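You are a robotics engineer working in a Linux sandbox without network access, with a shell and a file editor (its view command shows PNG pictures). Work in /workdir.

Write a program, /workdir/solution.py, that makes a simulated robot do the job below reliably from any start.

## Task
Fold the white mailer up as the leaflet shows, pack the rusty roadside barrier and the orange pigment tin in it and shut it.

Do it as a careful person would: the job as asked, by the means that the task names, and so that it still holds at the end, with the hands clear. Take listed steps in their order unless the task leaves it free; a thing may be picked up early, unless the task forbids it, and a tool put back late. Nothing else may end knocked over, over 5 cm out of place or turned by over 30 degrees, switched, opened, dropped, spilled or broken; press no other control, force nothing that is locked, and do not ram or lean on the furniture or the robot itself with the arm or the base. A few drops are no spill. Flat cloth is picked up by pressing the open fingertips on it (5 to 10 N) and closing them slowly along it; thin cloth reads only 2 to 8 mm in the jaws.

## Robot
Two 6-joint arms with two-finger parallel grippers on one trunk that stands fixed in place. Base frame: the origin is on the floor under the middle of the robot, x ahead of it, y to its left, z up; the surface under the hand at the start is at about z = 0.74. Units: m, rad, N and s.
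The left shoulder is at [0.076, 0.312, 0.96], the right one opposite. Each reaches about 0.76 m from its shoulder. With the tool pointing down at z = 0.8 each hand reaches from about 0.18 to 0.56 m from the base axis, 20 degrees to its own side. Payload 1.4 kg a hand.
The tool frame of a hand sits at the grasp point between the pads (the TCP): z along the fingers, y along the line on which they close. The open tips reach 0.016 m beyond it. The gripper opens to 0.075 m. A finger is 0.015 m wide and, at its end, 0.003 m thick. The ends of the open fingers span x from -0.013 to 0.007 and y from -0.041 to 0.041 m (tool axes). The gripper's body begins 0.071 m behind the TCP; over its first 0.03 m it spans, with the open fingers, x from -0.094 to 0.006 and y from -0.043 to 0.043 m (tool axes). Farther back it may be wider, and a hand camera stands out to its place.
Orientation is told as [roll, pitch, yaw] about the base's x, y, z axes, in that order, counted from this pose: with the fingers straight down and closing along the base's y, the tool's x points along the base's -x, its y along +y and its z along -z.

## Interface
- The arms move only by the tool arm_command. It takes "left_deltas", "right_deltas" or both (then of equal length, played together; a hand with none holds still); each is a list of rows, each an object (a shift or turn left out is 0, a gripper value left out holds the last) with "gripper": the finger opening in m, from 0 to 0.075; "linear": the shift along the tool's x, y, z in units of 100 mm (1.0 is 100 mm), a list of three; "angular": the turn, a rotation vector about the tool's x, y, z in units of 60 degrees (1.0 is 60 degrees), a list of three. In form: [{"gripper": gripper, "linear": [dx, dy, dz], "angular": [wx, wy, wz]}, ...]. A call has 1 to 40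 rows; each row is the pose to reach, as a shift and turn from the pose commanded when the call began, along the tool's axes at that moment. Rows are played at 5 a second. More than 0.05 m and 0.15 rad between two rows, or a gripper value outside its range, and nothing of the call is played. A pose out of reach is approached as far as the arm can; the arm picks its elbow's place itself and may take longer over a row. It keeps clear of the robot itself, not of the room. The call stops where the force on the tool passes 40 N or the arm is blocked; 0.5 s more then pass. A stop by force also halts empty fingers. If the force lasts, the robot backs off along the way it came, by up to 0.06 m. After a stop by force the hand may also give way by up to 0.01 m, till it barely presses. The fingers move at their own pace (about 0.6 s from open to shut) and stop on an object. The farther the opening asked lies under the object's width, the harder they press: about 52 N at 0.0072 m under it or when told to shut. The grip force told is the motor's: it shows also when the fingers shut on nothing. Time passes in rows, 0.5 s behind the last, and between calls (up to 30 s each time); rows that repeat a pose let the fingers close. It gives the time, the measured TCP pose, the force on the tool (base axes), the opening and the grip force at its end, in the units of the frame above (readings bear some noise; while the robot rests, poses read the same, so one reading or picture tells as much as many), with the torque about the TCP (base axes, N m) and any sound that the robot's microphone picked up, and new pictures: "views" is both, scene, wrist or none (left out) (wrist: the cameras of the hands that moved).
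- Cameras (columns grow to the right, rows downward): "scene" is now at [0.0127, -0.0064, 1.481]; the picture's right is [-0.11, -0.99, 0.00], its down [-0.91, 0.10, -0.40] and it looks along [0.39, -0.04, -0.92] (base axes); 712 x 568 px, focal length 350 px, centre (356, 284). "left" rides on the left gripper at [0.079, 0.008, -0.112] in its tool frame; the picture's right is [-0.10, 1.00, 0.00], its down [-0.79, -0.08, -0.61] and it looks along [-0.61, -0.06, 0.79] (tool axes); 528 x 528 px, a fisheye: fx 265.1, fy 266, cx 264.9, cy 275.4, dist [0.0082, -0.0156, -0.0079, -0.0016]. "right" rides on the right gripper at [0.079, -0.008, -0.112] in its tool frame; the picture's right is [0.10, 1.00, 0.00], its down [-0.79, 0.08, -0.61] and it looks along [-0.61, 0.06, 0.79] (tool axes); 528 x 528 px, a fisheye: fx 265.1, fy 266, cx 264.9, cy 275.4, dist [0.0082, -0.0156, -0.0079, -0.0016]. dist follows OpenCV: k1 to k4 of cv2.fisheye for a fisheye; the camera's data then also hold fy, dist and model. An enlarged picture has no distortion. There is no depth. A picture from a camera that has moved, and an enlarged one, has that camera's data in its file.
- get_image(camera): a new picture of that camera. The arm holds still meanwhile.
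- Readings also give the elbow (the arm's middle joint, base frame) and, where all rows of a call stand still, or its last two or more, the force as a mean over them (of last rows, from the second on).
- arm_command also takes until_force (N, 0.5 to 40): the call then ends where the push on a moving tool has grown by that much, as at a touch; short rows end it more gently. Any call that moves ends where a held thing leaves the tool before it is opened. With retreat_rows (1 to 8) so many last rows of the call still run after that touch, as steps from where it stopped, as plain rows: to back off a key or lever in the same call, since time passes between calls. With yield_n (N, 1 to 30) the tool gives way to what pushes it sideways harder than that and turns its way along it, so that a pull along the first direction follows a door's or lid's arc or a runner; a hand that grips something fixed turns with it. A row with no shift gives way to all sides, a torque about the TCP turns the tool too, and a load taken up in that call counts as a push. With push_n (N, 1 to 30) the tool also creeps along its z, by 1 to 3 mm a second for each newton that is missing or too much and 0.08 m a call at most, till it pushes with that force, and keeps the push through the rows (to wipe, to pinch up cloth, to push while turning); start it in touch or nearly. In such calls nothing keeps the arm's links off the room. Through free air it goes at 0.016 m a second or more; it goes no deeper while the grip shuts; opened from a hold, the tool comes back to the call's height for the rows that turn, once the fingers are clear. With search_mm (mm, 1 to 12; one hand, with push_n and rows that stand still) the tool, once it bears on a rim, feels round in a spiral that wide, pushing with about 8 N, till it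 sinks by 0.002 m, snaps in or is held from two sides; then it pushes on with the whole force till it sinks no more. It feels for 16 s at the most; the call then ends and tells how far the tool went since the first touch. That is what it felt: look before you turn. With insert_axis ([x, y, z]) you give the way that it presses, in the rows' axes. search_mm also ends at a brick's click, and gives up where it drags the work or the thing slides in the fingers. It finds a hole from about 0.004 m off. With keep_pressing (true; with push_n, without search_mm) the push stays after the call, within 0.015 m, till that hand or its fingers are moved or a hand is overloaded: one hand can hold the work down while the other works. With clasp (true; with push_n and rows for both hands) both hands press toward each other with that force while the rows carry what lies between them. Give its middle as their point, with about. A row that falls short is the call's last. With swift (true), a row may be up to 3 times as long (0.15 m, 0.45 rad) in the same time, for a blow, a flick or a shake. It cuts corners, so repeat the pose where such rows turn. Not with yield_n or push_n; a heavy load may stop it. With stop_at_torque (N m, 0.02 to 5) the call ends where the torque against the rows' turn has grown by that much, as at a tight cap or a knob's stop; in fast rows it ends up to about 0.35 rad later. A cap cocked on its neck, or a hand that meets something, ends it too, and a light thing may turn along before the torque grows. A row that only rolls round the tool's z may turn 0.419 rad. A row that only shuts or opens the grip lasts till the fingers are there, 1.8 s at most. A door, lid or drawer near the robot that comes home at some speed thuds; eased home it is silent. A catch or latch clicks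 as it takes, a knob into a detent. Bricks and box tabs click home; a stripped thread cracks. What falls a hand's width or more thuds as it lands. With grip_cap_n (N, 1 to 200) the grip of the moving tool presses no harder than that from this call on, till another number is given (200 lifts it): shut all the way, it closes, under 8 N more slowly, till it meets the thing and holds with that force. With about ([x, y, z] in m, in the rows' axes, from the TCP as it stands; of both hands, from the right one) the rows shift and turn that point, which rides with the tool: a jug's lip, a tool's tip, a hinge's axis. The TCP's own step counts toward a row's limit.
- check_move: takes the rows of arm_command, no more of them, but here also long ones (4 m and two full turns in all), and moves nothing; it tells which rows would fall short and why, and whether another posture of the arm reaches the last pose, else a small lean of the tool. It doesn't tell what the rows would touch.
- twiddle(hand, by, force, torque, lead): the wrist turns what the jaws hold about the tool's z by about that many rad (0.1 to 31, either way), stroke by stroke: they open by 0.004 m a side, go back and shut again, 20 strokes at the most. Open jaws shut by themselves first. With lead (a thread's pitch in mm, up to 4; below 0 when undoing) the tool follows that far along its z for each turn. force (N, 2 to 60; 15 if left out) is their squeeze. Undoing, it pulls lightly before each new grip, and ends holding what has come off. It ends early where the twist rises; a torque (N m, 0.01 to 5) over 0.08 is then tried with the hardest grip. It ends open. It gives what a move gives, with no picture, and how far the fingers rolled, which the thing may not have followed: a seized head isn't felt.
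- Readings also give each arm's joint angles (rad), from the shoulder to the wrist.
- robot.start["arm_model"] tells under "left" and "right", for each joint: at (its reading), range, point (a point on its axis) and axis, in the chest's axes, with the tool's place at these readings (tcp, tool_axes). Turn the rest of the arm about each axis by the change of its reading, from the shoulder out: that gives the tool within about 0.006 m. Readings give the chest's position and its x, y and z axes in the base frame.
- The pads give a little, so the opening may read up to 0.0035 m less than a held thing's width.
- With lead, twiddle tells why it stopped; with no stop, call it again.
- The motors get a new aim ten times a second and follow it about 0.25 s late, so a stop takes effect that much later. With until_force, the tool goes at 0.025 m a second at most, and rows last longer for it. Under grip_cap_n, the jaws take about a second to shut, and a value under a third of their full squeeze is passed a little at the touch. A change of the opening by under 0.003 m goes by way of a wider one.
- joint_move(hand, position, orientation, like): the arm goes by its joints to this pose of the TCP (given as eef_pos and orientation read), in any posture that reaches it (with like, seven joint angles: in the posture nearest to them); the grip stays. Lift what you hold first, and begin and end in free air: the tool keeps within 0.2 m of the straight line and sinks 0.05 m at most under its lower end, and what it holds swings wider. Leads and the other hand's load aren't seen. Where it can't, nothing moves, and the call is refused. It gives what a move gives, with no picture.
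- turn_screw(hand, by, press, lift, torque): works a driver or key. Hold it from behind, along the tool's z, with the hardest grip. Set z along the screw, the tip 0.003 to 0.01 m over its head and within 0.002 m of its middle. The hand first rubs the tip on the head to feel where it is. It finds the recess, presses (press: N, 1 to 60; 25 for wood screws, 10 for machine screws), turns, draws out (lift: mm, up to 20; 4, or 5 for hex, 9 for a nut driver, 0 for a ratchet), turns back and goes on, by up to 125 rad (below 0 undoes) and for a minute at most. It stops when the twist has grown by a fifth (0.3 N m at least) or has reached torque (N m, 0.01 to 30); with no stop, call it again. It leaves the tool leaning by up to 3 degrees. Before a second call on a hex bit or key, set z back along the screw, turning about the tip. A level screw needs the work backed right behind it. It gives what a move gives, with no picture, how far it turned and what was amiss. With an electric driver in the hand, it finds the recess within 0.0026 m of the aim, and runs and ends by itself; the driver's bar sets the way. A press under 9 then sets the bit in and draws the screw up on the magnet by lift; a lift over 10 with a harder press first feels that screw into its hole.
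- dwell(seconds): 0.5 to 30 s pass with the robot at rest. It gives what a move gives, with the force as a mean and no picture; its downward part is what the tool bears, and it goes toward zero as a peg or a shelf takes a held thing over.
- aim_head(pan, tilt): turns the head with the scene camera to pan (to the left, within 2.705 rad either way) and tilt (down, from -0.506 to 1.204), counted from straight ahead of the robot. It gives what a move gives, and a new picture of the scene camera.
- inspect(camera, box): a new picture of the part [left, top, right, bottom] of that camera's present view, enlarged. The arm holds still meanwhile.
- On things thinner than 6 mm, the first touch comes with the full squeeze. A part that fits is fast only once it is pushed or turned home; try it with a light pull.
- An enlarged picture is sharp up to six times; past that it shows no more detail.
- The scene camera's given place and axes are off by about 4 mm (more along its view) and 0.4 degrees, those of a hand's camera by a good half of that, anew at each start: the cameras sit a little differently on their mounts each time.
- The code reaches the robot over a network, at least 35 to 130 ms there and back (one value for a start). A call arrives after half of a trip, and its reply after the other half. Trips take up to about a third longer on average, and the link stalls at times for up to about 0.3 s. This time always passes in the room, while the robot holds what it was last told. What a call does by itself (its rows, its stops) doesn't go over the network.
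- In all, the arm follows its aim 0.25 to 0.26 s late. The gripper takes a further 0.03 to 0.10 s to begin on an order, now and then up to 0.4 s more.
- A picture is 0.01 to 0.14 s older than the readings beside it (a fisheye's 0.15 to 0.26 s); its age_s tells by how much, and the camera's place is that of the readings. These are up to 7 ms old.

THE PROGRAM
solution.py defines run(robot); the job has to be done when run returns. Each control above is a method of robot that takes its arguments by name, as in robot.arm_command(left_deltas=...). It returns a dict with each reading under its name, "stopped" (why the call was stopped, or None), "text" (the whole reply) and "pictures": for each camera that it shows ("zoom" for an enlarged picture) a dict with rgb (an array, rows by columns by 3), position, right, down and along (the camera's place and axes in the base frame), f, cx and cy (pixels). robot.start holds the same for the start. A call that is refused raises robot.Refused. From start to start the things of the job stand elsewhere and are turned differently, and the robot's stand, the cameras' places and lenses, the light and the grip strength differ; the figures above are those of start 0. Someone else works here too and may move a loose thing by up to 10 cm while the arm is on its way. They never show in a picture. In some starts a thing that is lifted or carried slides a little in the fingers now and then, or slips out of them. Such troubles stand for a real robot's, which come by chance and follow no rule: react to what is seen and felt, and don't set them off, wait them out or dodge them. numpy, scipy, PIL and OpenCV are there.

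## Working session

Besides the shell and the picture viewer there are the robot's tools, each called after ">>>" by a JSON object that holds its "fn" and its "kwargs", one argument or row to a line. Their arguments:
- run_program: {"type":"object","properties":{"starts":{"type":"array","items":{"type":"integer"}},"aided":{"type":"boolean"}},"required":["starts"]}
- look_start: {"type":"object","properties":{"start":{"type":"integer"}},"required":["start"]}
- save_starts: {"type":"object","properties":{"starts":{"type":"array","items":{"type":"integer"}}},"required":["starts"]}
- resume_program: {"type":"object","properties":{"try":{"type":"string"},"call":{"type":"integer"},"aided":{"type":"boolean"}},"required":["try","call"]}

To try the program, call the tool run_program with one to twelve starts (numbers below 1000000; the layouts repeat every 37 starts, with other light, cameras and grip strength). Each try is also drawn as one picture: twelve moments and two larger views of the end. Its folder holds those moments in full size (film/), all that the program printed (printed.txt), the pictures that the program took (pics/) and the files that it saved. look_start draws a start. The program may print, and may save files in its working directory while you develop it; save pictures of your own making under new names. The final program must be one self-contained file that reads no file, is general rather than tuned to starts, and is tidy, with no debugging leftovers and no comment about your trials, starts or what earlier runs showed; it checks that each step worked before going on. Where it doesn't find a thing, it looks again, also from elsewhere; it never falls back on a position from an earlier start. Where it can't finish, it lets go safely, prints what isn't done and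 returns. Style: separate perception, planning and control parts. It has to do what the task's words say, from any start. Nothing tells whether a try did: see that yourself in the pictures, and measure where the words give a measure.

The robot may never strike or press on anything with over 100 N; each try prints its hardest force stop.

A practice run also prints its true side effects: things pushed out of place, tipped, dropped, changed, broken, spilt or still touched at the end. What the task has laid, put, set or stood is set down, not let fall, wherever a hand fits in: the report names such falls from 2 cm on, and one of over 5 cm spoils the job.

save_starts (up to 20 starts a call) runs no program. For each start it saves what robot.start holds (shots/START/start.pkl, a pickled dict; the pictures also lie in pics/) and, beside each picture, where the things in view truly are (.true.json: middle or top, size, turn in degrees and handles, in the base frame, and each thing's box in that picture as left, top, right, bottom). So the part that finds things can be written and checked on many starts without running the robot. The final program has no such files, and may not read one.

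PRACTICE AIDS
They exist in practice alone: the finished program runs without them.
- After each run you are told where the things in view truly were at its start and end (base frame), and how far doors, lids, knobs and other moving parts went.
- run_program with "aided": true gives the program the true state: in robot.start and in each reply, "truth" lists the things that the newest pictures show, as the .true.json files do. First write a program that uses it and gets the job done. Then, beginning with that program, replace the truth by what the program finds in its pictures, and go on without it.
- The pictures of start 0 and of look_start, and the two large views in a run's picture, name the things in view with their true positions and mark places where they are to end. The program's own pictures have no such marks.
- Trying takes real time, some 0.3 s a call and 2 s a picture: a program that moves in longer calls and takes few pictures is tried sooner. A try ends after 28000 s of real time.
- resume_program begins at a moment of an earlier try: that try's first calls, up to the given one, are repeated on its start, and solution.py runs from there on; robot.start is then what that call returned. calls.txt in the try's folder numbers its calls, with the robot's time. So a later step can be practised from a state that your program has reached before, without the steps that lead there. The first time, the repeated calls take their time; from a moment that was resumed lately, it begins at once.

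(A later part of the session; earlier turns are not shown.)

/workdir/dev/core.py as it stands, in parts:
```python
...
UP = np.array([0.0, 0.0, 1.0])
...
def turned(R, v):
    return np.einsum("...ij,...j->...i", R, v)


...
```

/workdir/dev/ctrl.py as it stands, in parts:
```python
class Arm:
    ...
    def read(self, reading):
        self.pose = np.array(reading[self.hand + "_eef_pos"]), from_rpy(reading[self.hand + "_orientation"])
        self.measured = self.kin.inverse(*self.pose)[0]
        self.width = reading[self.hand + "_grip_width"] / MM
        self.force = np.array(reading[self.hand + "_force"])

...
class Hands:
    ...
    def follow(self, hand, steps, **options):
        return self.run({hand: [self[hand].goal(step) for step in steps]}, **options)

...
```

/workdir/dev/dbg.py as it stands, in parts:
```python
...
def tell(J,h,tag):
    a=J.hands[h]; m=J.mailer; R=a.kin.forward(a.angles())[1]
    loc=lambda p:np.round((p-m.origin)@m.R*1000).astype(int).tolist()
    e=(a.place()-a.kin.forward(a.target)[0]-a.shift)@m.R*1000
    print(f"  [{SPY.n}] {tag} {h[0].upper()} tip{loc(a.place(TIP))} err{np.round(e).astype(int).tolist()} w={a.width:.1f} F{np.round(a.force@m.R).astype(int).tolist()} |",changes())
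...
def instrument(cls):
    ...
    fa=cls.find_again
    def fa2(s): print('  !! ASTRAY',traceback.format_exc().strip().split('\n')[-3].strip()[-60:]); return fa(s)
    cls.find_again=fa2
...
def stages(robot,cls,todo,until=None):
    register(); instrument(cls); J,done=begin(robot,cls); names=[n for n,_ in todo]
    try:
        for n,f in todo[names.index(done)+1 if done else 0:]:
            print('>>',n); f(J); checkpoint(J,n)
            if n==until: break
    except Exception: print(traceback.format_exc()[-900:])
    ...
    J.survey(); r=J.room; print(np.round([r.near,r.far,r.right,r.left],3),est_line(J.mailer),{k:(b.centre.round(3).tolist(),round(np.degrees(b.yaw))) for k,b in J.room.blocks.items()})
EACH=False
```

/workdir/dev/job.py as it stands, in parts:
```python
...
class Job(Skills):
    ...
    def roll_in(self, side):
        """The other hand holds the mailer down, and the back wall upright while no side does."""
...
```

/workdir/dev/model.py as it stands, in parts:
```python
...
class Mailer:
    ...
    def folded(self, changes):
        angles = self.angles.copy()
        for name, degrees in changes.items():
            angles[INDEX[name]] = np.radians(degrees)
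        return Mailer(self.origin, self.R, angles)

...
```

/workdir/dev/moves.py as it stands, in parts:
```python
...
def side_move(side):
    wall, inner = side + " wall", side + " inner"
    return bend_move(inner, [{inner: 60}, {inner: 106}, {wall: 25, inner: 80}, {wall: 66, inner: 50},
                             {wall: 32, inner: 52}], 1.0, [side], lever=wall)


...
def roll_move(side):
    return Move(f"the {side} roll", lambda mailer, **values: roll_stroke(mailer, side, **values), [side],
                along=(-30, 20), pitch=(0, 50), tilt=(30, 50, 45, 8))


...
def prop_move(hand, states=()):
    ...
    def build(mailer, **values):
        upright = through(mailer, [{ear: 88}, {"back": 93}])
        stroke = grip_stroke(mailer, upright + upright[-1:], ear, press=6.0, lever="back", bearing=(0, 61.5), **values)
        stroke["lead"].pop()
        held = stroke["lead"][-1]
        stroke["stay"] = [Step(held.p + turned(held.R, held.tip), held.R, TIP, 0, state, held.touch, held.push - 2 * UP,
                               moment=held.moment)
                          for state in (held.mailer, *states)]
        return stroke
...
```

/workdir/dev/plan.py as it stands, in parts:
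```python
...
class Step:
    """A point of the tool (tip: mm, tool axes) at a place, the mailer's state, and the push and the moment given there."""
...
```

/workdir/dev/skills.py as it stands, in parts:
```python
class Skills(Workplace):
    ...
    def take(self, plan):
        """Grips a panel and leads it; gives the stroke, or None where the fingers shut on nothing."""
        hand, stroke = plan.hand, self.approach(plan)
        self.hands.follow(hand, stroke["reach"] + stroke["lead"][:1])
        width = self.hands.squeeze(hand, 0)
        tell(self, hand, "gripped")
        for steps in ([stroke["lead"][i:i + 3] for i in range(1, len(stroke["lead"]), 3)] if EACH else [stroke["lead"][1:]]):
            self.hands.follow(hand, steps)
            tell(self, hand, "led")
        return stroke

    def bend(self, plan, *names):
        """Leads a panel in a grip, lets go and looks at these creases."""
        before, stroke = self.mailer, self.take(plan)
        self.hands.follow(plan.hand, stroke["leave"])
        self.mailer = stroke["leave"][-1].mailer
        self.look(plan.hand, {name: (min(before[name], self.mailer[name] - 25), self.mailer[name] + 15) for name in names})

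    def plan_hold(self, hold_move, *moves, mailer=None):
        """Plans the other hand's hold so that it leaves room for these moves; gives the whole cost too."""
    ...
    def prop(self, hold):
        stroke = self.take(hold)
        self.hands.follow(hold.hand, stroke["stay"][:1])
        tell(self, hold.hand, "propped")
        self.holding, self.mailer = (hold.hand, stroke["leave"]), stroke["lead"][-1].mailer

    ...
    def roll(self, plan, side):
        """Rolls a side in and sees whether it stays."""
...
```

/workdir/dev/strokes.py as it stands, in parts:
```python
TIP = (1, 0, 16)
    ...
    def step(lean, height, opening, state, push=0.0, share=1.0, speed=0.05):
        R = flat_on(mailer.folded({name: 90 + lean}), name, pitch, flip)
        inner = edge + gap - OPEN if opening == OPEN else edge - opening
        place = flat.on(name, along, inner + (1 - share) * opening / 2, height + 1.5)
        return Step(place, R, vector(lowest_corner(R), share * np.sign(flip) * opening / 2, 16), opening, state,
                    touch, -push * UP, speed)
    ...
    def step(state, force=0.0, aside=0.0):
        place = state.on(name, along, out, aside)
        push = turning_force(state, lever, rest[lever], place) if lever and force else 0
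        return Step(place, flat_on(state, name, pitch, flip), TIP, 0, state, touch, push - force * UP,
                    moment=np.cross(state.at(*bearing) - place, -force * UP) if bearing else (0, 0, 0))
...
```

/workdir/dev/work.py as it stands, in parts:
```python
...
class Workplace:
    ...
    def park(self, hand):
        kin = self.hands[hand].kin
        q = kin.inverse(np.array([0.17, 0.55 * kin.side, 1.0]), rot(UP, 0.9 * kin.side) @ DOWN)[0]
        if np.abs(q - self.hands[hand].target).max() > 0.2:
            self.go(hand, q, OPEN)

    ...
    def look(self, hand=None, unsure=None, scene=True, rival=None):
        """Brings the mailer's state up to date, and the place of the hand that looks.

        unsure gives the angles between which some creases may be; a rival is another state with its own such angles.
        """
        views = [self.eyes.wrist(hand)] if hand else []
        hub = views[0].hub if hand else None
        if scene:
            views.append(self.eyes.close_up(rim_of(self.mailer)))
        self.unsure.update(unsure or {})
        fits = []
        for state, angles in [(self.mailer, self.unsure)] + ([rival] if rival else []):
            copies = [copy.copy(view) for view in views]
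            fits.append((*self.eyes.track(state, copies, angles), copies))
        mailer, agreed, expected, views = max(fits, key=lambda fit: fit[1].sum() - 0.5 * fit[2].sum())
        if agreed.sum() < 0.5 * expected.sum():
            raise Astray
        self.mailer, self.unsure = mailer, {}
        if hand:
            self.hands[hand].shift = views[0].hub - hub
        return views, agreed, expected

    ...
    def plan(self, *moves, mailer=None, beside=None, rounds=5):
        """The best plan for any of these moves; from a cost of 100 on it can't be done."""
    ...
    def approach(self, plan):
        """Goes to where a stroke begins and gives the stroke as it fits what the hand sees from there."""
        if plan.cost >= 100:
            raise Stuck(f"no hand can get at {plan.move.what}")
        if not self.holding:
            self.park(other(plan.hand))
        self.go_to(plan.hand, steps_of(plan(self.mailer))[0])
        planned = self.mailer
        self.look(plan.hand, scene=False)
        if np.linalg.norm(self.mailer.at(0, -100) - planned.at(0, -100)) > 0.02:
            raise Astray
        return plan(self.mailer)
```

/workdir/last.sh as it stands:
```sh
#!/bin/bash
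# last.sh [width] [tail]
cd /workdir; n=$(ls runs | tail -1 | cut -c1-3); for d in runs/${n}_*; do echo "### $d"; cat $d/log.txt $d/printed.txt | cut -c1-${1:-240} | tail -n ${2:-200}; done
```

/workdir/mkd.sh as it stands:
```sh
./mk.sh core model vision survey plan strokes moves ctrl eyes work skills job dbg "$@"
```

View /workdir/runs/042_start2/ov338.jpg

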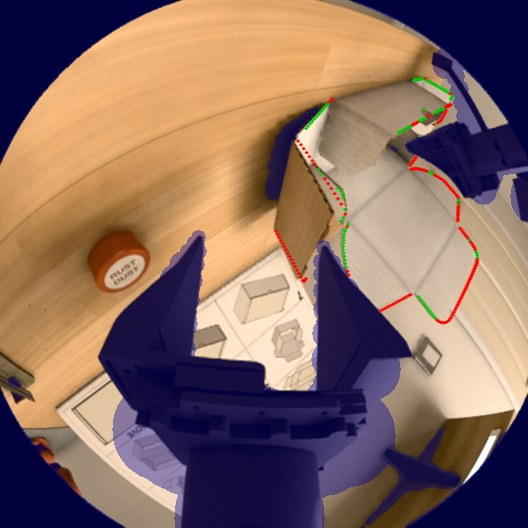

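View /workdir/runs/042_start2/ov336.jpg

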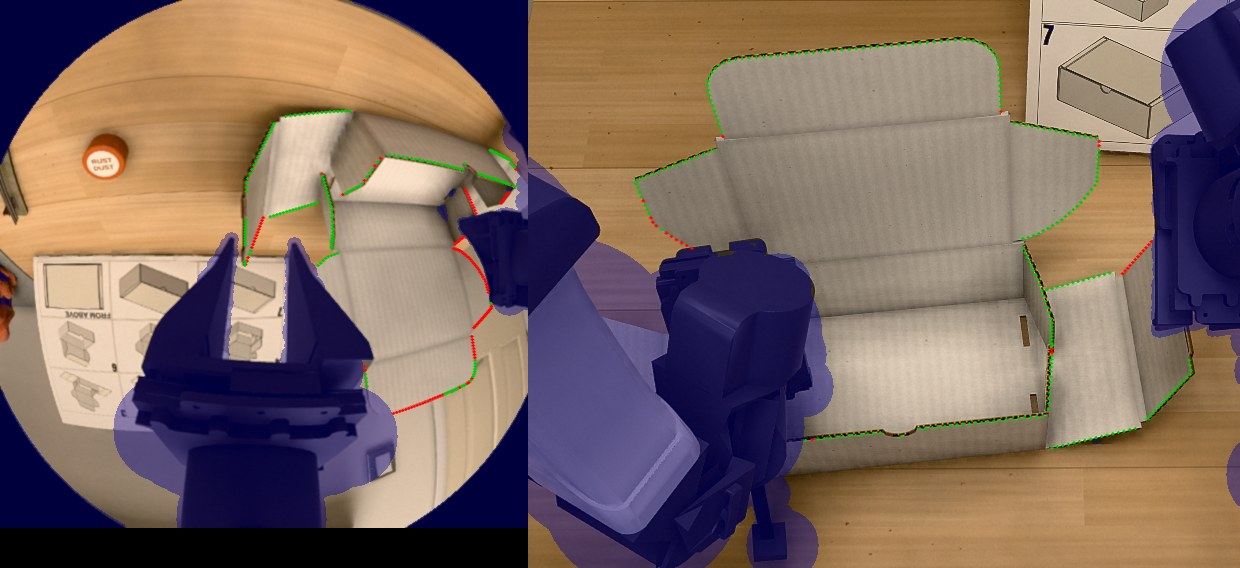

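```bash
cd /workdir
python3 - <<'E'
import re
def sub(f,a,b):
    s=open(f).read(); assert a in s,(f,a); open(f,'w').write(s.replace(a,b))
sub('dev/moves.py','''        stroke["stay"] = [Step(held.p + turned(held.R, held.tip), held.R, TIP, 0, state, held.touch, held.push - 2 * UP,
                               moment=held.moment)
                          for state in (held.mailer, *states)]''','''        stroke["stay"] = [Step(held.p, held.R, (0, 0, 0), 0, state, held.touch) for state in (held.mailer, *states)]''')
sub('dev/skills.py','''        self.hands.follow(hold.hand, stroke["stay"][:1])
        tell(self, hold.hand, "propped")
''','')
sub('dev/skills.py','''        tell(self, hand, "gripped")
''','''        tell(self, hand, "gripped")
        if not 1 < width < 4.5:
            raise Astray
''')
sub('dev/work.py','self.look(plan.hand, scene=False)','self.look(plan.hand)')
sub('dev/work.py','0.5 * expected.sum():\n            raise','0.45 * expected.sum():\n            raise')
sub('dev/dbg.py',"[-60:]); return fa(s)","[-60:]); assert RECOVER; return fa(s)")
sub('dev/dbg.py',"EACH=False","EACH=False; RECOVER=True")
E
cat > dev/e21.py <<'E'
EACH=True; RECOVER=False
def hold(J):
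    J.prop(J.plan_hold(prop_move, side_move('right'), roll_move('right'), mailer=J.mailer.folded({"back": 91}))[1])
    J.bend(J.plan(side_move('right')),'right wall','right inner','back')
def run(robot):
    stages(robot,Job,[('lfe',0),('hold',hold),('rroll1',lambda J:J.roll(J.plan(roll_move('right')),'right')),('rroll',lambda J:J.roll_in('right')),('lroll',lambda J:J.roll_in('left')),('end',lambda J:(J.park('left'),J.park('right'),J.look()))])
E
./mkd.sh e21; cat resume.txt
```

```text
/workdir/runs/040_start2/cp_lfe.pkl
```

>>> {"fn": "resume_program", "kwargs": {
  "try": "040_start2",
  "call": 316,
  "aided": true
}}

```text
start 2: the program ran to its end; ended at 871 s after 66 calls; force stops 0; side effects: order box is still touched; picture: runs/043_start2/film.png
truly, at the start (base frame, m): white mailer middle [0.426, 0.18, 0.741], turned -42.0 degrees; rusty roadside barrier middle [0.4, -0.359, 0.752], turned 166.0 degrees; white mailer inside top [0.429, 0.183, 0.743], turned -42.0 degrees; orange pigment tin middle [0.401, -0.219, 0.749], turned 87.0 degrees; white mailer right front ear middle [0.454, 0.03, 0.741], turned to -0.0 degrees (shut 90.0, open 0.0); white mailer left inner wall middle [0.277, 0.317, 0.741], turned to 0.0 degrees (shut 90.0, open 0.0); white mailer left wall top middle [0.303, 0.293, 0.741], turned to 0.0 degrees (shut 90.0, open 0.0); white mailer left back ear middle [0.398, 0.331, 0.741], turned to 0.0 degrees (shut 90.0, open 0.0); white mailer left outer wall middle [0.329, 0.269, 0.741], turned to 0.0 degrees (shut 90.0, open 0.0); mailer leaflet middle [0.687, -0.216, 0.873], turned -95.0 degrees; white mailer front wall middle [0.363, 0.111, 0.741], turned to 0.0 degrees (shut 90.0, open 0.0); white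 mailer left lid wing middle [0.47, 0.394, 0.741], turned to 0.0 degrees (shut 90.0, open 0.0); white mailer right inner wall middle [0.576, 0.044, 0.741], turned to 0.0 degrees (shut 90.0, open 0.0); white mailer right wall top middle [0.549, 0.068, 0.741], turned to 0.0 degrees (shut 90.0, open 0.0); white mailer right outer wall middle [0.523, 0.092, 0.741], turned to 0.0 degrees (shut 90.0, open 0.0); white mailer left front ear middle [0.273, 0.194, 0.741], turned to -0.0 degrees (shut 90.0, open 0.0)
truly, at the end (base frame, m): white mailer middle [0.402, 0.088, 0.741], turned -82.0 degrees; rusty roadside barrier middle [0.4, -0.359, 0.752], turned 166.0 degrees; white mailer inside top [0.406, 0.089, 0.743], turned -82.0 degrees; orange pigment tin middle [0.401, -0.219, 0.749], turned 87.0 degrees; white mailer right front ear middle [0.378, -0.016, 0.776], turned to 80.6 degrees (shut 90.0, open 0.0); white mailer left inner wall middle [0.377, 0.257, 0.805], turned to 47.0 degrees (shut 90.0, open 0.0); white mailer front wall middle [0.336, 0.078, 0.773], turned to 82.0 degrees (shut 90.0, open 0.0); white mailer right outer wall middle [0.421, -0.041, 0.748], turned to 11.2 degrees (shut 90.0, open 0.0); white mailer left wall top middle [0.378, 0.246, 0.773], turned to 1.4 degrees (shut 90.0, open 0.0); white mailer right back ear middle [0.483, -0.006, 0.782], turned to 69.8 degrees (shut 90.0, open 0.0); white mailer back wall middle [0.486, 0.101, 0.764], turned to 43.2 degrees (shut 90.0, open 0.0); white mailer right inner wall middle [0.425, -0.069, 0.787], turned to 89.7 degrees (shut 90.0, open 0.0); white mailer right wall top middle [0.426, -0.076, 0.755], turned to 6.4 degrees (shut 90.0, open 0.0); white mailer left outer wall middle [0.383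, 0.214, 0.756], turned to 26.9 degrees (shut 90.0, open 0.0); white mailer left front ear middle [0.349, 0.181, 0.776], turned to 80.5 degrees (shut 90.0, open 0.0); white mailer left back ear middle [0.452, 0.198, 0.782], turned to 75.8 degrees (shut 90.0, open 0.0)
truly, parts that move: white mailer right front ear turns from 90 (shut) to 0 (open) degrees: -0 at the start, -0 to 92.1 on the way, 80.6 at the end; white mailer left inner wall turns from 90 (shut) to 0 (open) degrees: 0 at the start, 0 to 84 on the way, 47 at the end; white mailer left wall top turns from 90 (shut) to 0 (open) degrees: 0 at the start, 0 to 7.8 on the way, 1.4 at the end; white mailer left back ear turns from 90 (shut) to 0 (open) degrees: 0 at the start, 0 to 95 on the way, 75.8 at the end; white mailer left outer wall turns from 90 (shut) to 0 (open) degrees: 0 at the start, 0 to 56.9 on the way, 26.9 at the end; white mailer front wall turns from 90 (shut) to 0 (open) degrees: 0 at the start, 0 to 87.4 on the way, 82 at the end; white mailer left lid wing turns from 90 (shut) to 0 (open) degrees: 0 at the start, 0 to 0.5 on the way, 0.5 at the end; white mailer right inner wall turns from 90 (shut) to 0 (open) degrees: 0 at the start, 0 to 154.9 on the way, 89.7 at the end
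```

```bash
cd /workdir; ./last.sh 200 70
```

```text
### runs/043_start2
>> hold
  plan(3) the left back ear L 8.3 along=-5 out=26 pitch=32 flip=-1
  [319] look 610/657 front=87 back=35 Lfe=80 Lbe=75 Linner=48 Rfe=81 Rbe=74 Rinner=45 @402,74,-81 | true: Ltop=1 Linner=44 400,77,-81
  [321] gripped L tip[-98, 80, 48] err[-2, 2, 4] w=1.9 F[-2, -3, 1] | front=87 back=35 Lfe=80 Lbe=89 Linner=44 Rfe=81 Rbe=75 Rinner=42 @397,80,-80 z4 tilt3
  [322] led L tip[-97, 43, 50] err[-1, -1, 6] w=2.2 F[0, 0, 14] | back=75 @395,81,-82
  [323] led L tip[-97, 39, 43] err[-1, 5, 5] w=2.2 F[-1, 3, 12] | back=91 Lbe=93 @400,85,-85
  plan(1) the right inner R 0.5 along=-15 out=34 pitch=28 flip=0
  [326] look 475/638 front=87 back=91 Lfe=80 Lbe=88 Linner=48 Rfe=80 Rbe=73 Rinner=46 @401,82,-86 | true: Lbe=93 Ltop=1 Linner=44 Rinner=42 400,85,-85
  [328] gripped R tip[193, -10, 34] err[4, 5, 4] w=2.2 F[2, 0, 0] | Rtop=2 Rinner=54 @400,85,-85
  [329] led R tip[171, -9, 42] err[2, 6, 7] w=2.2 F[3, -3, 4] | Rtop=4 Rinner=86 @400,85,-85
  [330] led R tip[164, -9, 50] err[3, 6, 0] w=2.2 F[-3, 5, -6] | Rwall=4 Rtop=9 Rinner=89 @400,85,-85
  [331] led R tip[157, -13, 69] err[7, 2, -5] w=2.2 F[5, -3, -3] | back=89 Lbe=95 Lwall=2 Rwall=14 Rinner=80 @398,85,-86 z4 tilt2
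  [332] led R tip[131, -15, 94] err[7, 0, 0] w=2.2 F[5, -3, 0] | back=87 Rfe=82 Rbe=84 Rwall=48 Rtop=5 Rinner=59 @397,86,-86
  [333] led R tip[154, -16, 85] err[5, 0, 0] w=2.2 F[-2, 4, 0] | Rbe=81 Rwall=36 Rtop=3 Rinner=53 @397,86,-86
  [334] led R tip[170, -15, 74] err[5, 1, 1] w=2.2 F[-4, 6, -1] | Rfe=81 Rbe=78 Rwall=26 @397,86,-86
  [337] look 417/559 front=85 back=86 Lfe=80 Lbe=88 Linner=48 Rfe=80 Rbe=75 Rwall=22 Rinner=52 @398,82,-87 | true: Lbe=94 Ltop=1 Linner=44 Rtop=1 Rinner=48 397,86,-86
== hold call 337 t=782 real=95
>> rroll1
  plan(1) the right roll R 0.0 along=-25 pitch=33 tilt=45
  [340] look 402/620 front=84 back=86 Lfe=80 Lbe=88 Linner=48 Rfe=80 Rbe=75 Rwall=22 Rinner=52 @399,82,-87 | true: Lbe=94 Ltop=1 Linner=44 Rtop=1 Rinner=48 397,86,-86
  [342] rolled R tip[167, -17, 75] err[-1, 5, 5] w=68.0 F[1, -2, -1] | front=85 Rwall=22 Rtop=1 Rinner=48 @397,86,-86
  [343] rolled R tip[107, -16, 79] err[3, 5, 2] w=61.8 F[4, -4, 5] | Rwall=25 Rtop=10 Rinner=117 @397,86,-86
  [344] rolled R tip[79, -13, 71] err[-4, 8, 8] w=50.8 F[3, 1, -1] | Rfe=92 Rbe=92 Rwall=29 Rinner=130 @399,92,-84
  [345] rolled R tip[82, -20, 58] err[-1, 2, -1] w=41.6 F[3, -1, 1] | Rfe=82 Rbe=82 Rwall=19 Rtop=8 Rinner=136 @399,92,-84
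  [346] rolled R tip[84, -21, 49] err[-1, 1, -4] w=34.8 F[6, -6, 2] | Rwall=18 Rinner=139 @399,92,-84
  [347] rolled R tip[88, -22, 37] err[1, 0, -6] w=27.0 F[4, -4, 2] | Rinner=149 @399,92,-84
  [348] rolled R tip[89, -24, 30] err[0, -2, -6] w=18.9 F[1, -1, 3] | Rbe=83 Rwall=16 Rtop=9 Rinner=155 @399,92,-84
  [349] rolled R tip[91, -24, 26] err[-2, -2, -5] w=11.9 F[0, -1, 3] | Rfe=85 Rtop=13 @399,92,-84
  [350] rolled R tip[95, 8, 15] err[0, -8, -8] w=11.9 F[-1, -1, 2] | Lbe=92 Lwall=0 Rbe=80 Rwall=6 Rtop=12 @403,89,-82
  [351] rolled R tip[94, 13, 14] err[-1, -3, 2] w=11.9 F[1, -4, 10] | Rinner=151 @403,89,-82
  [352] rolled R tip[94, 13, 13] err[-1, -3, 2] w=11.9 F[-1, -5, 17] |  @403,89,-82
  [353] rolled R tip[97, 9, 6] err[2, -7, -4] w=11.9 F[0, -4, 28] |  @403,89,-82
  [354] squeezed R tip[101, 9, 6] err[5, -7, -3] w=5.7 F[1, -3, 27] | Rbe=77 Rwall=3 @402,89,-82
  [357] off R tip[98, 20, 96] err[3, 4, 1] w=25.7 F[0, 0, -2] | Rfe=81 Rbe=70 Rwall=10 Rinner=90 @403,89,-81
  [359] look 213/294 front=86 back=87 Lfe=80 Lbe=91 Linner=47 Rfe=80 Rbe=69 Rwall=91 Rtop=90 Rinner=90 @407,85,-82 | true: Ltop=1 Rwall=10 403,89,-81
  [359] look 208/334 front=87 back=87 Lfe=80 Lbe=91 Linner=47 Rfe=79 Rbe=70 Rwall=39 Rtop=29 Rinner=69 @406,85,-82 | true: Ltop=1 Rwall=10 Rinner=90 403,89,-81
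== rroll1 call 359 t=817 real=182
>> rroll
== rroll call 360 t=822 real=190
>> lroll
  plan(3) the floor R 8.2 x=39 y=-13 lean_x=20 lean_y=-19 roll=177
  [364] look 265/568 front=84 back=86 Lfe=79 Lbe=97 Linner=48 Rfe=80 Rbe=70 Rwall=86 Rtop=90 Rinner=90 @403,84,-82 | true: back=43 Lbe=76 Rwall=11 Rtop=6 402,88,-82
  [365] pinned R tip[45, -6, 1] err[6, 2, -2] w=0.0 F[0, -1, 20] | back=43 Lbe=76 Rtop=6 @402,88,-82
  plan(1) the left inner L 0.2 along=-11 out=28 pitch=18 flip=-0
  [368] look 238/507 front=84 back=84 Lfe=79 Lbe=100 Linner=48 Rfe=80 Rbe=70 Rwall=86 Rtop=90 Rinner=90 @403,85,-82 | true: back=43 Lbe=76 Ltop=1 Linner=44 Rwall=11 Rtop=6 402,88,-82
  [370] gripped L tip[-185, -11, 25] err[0, 0, 0] w=2.2 F[-3, 1, 0] | Linner=56 @402,88,-82
  [371] led L tip[-169, -10, 31] err[0, 0, 2] w=2.2 F[-3, -2, 2] | Ltop=7 Linner=84 @402,88,-82
  [372] led L tip[-161, -11, 45] err[1, 0, 1] w=2.2 F[0, 4, -3] | Lwall=11 @402,88,-82
  [373] led L tip[-152, -11, 67] err[0, 0, 0] w=1.9 F[-5, -2, 0] | Lwall=31 Linner=67 @402,88,-82
  [374] led L tip[-126, -11, 89] err[1, 0, 1] w=1.9 F[-6, -4, 0] | front=82 Lfe=83 Lwall=57 Ltop=3 Linner=50 @402,88,-82
  [375] led L tip[-148, -11, 81] err[2, 0, 3] w=2.2 F[1, 5, 0] | Lfe=80 Lwall=44 Ltop=2 Linner=45 @402,88,-82
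  [376] led L tip[-164, -10, 68] err[0, 1, 1] w=1.9 F[2, 1, 0] | Lwall=32 Linner=48 @402,88,-82
  [379] look 260/481 front=82 back=80 Lfe=80 Lbe=101 Lwall=27 Linner=51 Rfe=80 Rbe=70 Rwall=86 Rtop=90 Rinner=90 @403,86,-82 | true: back=43 Lbe=76 Ltop=1 Linner=47 Rwall=11 Rtop=6 402,88,-82
  plan(1) the left roll L 0.0 along=16 pitch=33 tilt=45
  [382] look 218/504 front=82 back=73 lid=-6 Lfe=81 Lbe=100 Lwall=28 Linner=51 Rfe=80 Rbe=70 Rwall=86 Rtop=90 Rinner=90 @403,87,-82 | true: back=43 Lbe=76 Ltop=1 Linner=47 Rwall=11 Rtop=6 402,88,-82
  !! ASTRAY File "solution.py", line 1512, in look
roll_in('right')),('lroll',lambda J:J.roll_in('left')),('end',lambda J:(J.park('left'),J.park('right'),J.look()))])
                                                                                                                                                                     ~~~~~~~~~^^^^^^^^
  File "solution.py", line 1788, in roll_in
    self.achieve(f"the {wall} doesn't lock", lambda: self.mailer[wall] > 80, roll, 5)
    ~~~~~~~~~~~~^^^^^^^^^^^^^^^^^^^^^^^^^^^^^^^^^^^^^^^^^^^^^^^^^^^^^^^^^^^^^^^^^^^^^
  File "solution.py", line 1691, in achieve
    self.find_again()
    ~~~~~~~~~~~~~~~^^
  File "solution.py", line 1855, in fa2
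    def fa2(s): print('  !! ASTRAY',traceback.format_exc().strip().split('\n')[-3].strip()[-60:]); assert RECOVER; return fa(s)
                                                                                                          ^^^^^^^
AssertionError
```

```bash
cd /workdir; cut -c1-170 runs/033_start2/log.txt | tail -42; echo; cut -c1-170 runs/036_start2/log.txt | tail -12
```

```text
  [184] look 243/279 [0.  0.  1.7] front=87 back=-2 Lfe=2 Lbe=-2 Lwall=-3 Linner=76 Rwall=-2 @392.4,138.4,-77.0 | front=88 Lfe=-34 Linner=74? Rfe=-34 @393,143,-77
  [185] pinned R tip[48, -22, 1] err[1, -6, -1] w=0.0 F[0, 1, 22] | front=88 Lfe=-34 Linner=74? Rfe=-34 @393,143,-77
  [187] look 217/247 [-0.   0.   0.2] front=86 back=-2 Lwall=-2 Linner=75 Rwall=-2 @395.7,139.7,-77.6 | front=88 Lfe=-34 Linner=74 Rfe=-34 @393,143,-77
  [189] push1 L tip[-131, -75, 22] err[3, -8, -2] w=0.0 F[0, -2, 2] | front=84 Lfe=-7 Linner=74 Rfe=-34 @393,143,-77
  [190] push20 L tip[-130, -56, 25] err[3, -2, 0] w=0.0 F[2, -4, 1] | front=84 Lfe=23 Linner=74 Rfe=-34 @393,143,-77
  [191] push39 L tip[-126, -45, 25] err[4, -4, -1] w=0.0 F[-2, -7, 1] | front=88 Lfe=39 Linner=74 Rfe=-34 @393,143,-77
  [192] push58 L tip[-117, -35, 26] err[4, -5, -1] w=0.0 F[-1, -3, 1] | front=89 Lfe=59 Linner=74 Rfe=-34 @393,143,-77
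  [193] push76 L tip[-104, -24, 29] err[6, -1, 1] w=0.0 F[-3, -2, 3] | front=89 Lfe=85 Linner=74 Rfe=-34 @393,143,-77
  [194] push95 L tip[-88, -22, 29] err[7, -3, 1] w=0.0 F[-2, -2, -1] | front=88 Lfe=107 Linner=74 Rfe=-34 @393,143,-77
  [195] push114 L tip[-72, -28, 30] err[9, -7, 2] w=0.0 F[-3, -3, 2] | front=85 Lfe=129 Linner=74 Rfe=-34 @393,143,-77
  [196] push133 L tip[-60, -39, 29] err[8, -11, 1] w=0.0 F[-2, -3, 1] | front=81 Lfe=150 Linner=74 Rfe=-34 @393,143,-77
  [197] push152 L tip[-53, -53, 28] err[6, -15, 0] w=0.0 F[-1, 1, -1] | front=81 Lfe=172 Linner=74 Rfe=-34 @393,143,-77
  [198] back L tip[-103, -24, 28] err[4, -3, 0] w=0.0 F[1, 1, -1] | front=81 Lfe=90 Linner=74 Rfe=-34 @393,143,-77
  [201] look 491/568 [-0.  -0.7 -0.2] front=80 Lfe=89 Linner=75 Rfe=2 @395.3,142.2,-77.7 | front=81 Lfe=90 Linner=74 Rfe=-34 @393,143,-77
== ear call 202 t=410 real=190
>> side
  plan L 0.0 along=0 out=35 pitch=0 flip=-0
  plan R 0.5 x=54 y=-6 lean_x=14 lean_y=-3 roll=120
  [205] look 297/325 [-0.  -0.  -0.6] front=79 Lfe=91 Linner=75 Rfe=2 @396.5,140.2,-77.7 | front=81 Lfe=90 Linner=74? Rfe=-34 @393,143,-77
  [206] pinned R tip[52, -14, 0] err[2, -5, -3] w=0.0 F[1, -1, 22] | front=81 Lfe=90 Linner=74? Rfe=-34 @393,143,-77
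  [208] look 184/202 [ 0. -0.  0.] front=79 Lfe=91 Linner=75 Lwing=2 Rfe=2 @396.5,139.9,-77.6 | front=81 Lfe=90 Linner=74 Rfe=-34 @393,143,-77
  [211] gripped L tip[-179, -4, 32] err[1, -4, -2] w=2.2 F[-1, -1, 0] | front=81 Lfe=90 Linner=74 Rfe=-34 @393,143,-77
  [212] led L tip[-155, -2, 70] err[1, -2, 1] w=1.9 F[1, 6, -1] | front=81 Lfe=90 Lwall=32 Linner=67 Rfe=-34 @394,144,-77
  [215] look 514/547 [ 0.1  0.  -0.2] front=80 Lfe=89 Lwall=24 Linner=70 Rfe=2 @395.7,141.3,-77.9 | front=81 Lfe=90 Lwall=26 Linner=67 Rfe=-34 @394,144,-77
== side call 215 t=439 real=253
>> roll
  plan L 0.0 along=-1 pitch=0 flip=-0
  [217] look 223/254 [-0.  -0.   0.2] front=80 Lfe=89 Lwall=22 Ltop=-2 Linner=70 Rfe=2 Rwall=-2 @396.8,142.0,-77.9 | front=81 Lfe=90 Lwall=26 Linner=67 Rfe=-34 @394,144,-
  [218] reach L tip[-186, -5, 44] err[3, -4, -1] w=68.0 F[-2, 1, 0] | front=81 Lfe=90 Lwall=25 Linner=70 Rfe=-34 @394,144,-77
  [219] o=68 L tip[-148, -5, 66] err[7, -4, 1] w=68.0 F[-2, 1, -2] | front=81 Lfe=90 Lwall=37 Ltop=2 Linner=87 Rfe=-34 @394,144,-77
  [220] o=62 L tip[-91, -3, 67] err[4, -1, 1] w=62.1 F[-5, 4, -2] | front=81 Lfe=90 Lwall=72 Ltop=2 Linner=87 Rfe=-34 @394,144,-77
  [221] o=51 L tip[-78, -4, 60] err[4, -3, -1] w=51.6 F[-3, 3, -1] | front=81 Lfe=90 Lwall=89 Ltop=2 Linner=89 Rfe=-34 @394,144,-77
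  [222] o=42 L tip[-79, -4, 55] err[4, -2, -1] w=41.3 F[-1, -4, -1] | front=81 Lfe=90 Lwall=90 Ltop=4 Linner=107 Rfe=-34 @394,144,-77
  [224] o=35 L tip[-80, -3, 48] err[4, -2, -3] w=34.8 F[-2, -3, 2] | front=81 Lfe=92 Lwall=91 Ltop=6 Linner=124 Rfe=-34 @394,144,-77
  [225] o=27 L tip[-85, -3, 44] err[2, -2, 2] w=25.7 F[1, -1, 7] | front=81 Lfe=90 Lwall=90 Ltop=12 Linner=132 Rfe=-34 @394,144,-77
  [227] o=19 L tip[-88, -3, 43] err[1, -2, 9] w=19.7 F[-1, 3, 11] | front=81 Lfe=90 Lwall=90 Ltop=26 Linner=129 Rfe=-34 @394,144,-77
  [228] o=10 L tip[-91, -3, 38] err[4, -2, 11] w=12.7 F[-3, -2, 12] | front=81 Lfe=90 Lwall=90 Ltop=45 Linner=126 Rfe=-34 @394,144,-77
  [230] squeezed L tip[-93, -3, 37] err[2, -2, 10] w=7.8 F[-2, -1, 11] | front=82 Lfe=90 Lwall=90 Ltop=55 Linner=125 Rfe=-34 @394,144,-77
== sq call 232 t=459 real=303
  [233] open L tip[-93, -3, 38] err[3, -2, 11] w=30.0 F[-1, 0, 0] | front=82 Lfe=90 Lwall=90 Ltop=40 Linner=117 Rfe=-34 @394,144,-77
  [234] left L tip[-93, -3, 97] err[2, -1, 0] w=30.0 F[1, 3, -2] | front=82 Lfe=88 Lwall=51 Ltop=26 Linner=77 Rfe=-34 @394,144,-77
== roll call 236 t=463 real=316

  [235] dz17 f22 L tip[-93, -35, 14] err[0, -3, 5] w=12.7 F[0, 2, 24] | front=88 Lfe=90 Lwall=90 Ltop=67 Linner=110 Rfe=-34 @394,144,-77
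  [236] dz18 f27 L tip[-94, -37, 11] err[-1, -5, 3] w=12.4 F[-2, 1, 29] | front=88 Lfe=90 Lwall=90 Ltop=70 Linner=107 Rfe=-34 @394,144,-77
  [237] open6 cap8 L tip[-95, -36, 10] err[-2, -4, 2] w=9.5 F[0, 0, 29] | front=88 Lfe=90 Lwall=90 Ltop=88 Linner=93 Rfe=-34 @394,144,-77
  [238] open6 cap15 L tip[-95, -35, 11] err[-2, -3, 3] w=9.2 F[0, 4, 29] | front=88 Lfe=90 Lwall=90 Ltop=88 Linner=93 Rfe=-34 @394,144,-77
  [239] open0 cap30 L tip[-95, -35, 10] err[-3, -3, 2] w=8.9 F[1, 3, 29] | front=88 Lfe=90 Lwall=90 Ltop=88 Linner=93 Rfe=-34 @394,144,-77
  [240] open0 cap200 L tip[-96, -35, 11] err[-3, -3, 2] w=8.6 F[1, 4, 28] | front=88 Lfe=90 Lwall=90 Ltop=88 Linner=93 Rfe=-34 @394,144,-77
  [241] open12 cap200 L tip[-94, -36, 10] err[-1, -4, 2] w=11.6 F[-1, 0, 29] | front=88 Lfe=90 Lwall=90 Ltop=92 Linner=88 Rfe=-34 @394,144,-77
  [242] open0 cap15 L tip[-95, -35, 10] err[-2, -3, 2] w=9.5 F[-1, 3, 27] | front=88 Lfe=90 Lwall=90 Ltop=92 Linner=88 Rfe=-34 @394,144,-77
  [245] eased L tip[-93, -30, 13] err[-1, 2, -3] w=9.2 F[0, 3, -3] | front=88 Lfe=90 Lwall=90 Ltop=92 Linner=88 Rfe=-34 @394,144,-77
  [246] open L tip[-91, -31, 15] err[1, 1, -1] w=30.2 F[0, 2, -2] | front=88 Lfe=90 Lwall=90 Ltop=91 Linner=89 Rfe=-34 @394,144,-77
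  [247] off L tip[-91, -32, 86] err[1, 0, 0] w=30.2 F[0, 0, -1] | front=88 Lfe=90 Lwall=90 Ltop=91 Linner=89 Rfe=-34 @394,144,-77
== press call 249 t=488 real=51
```

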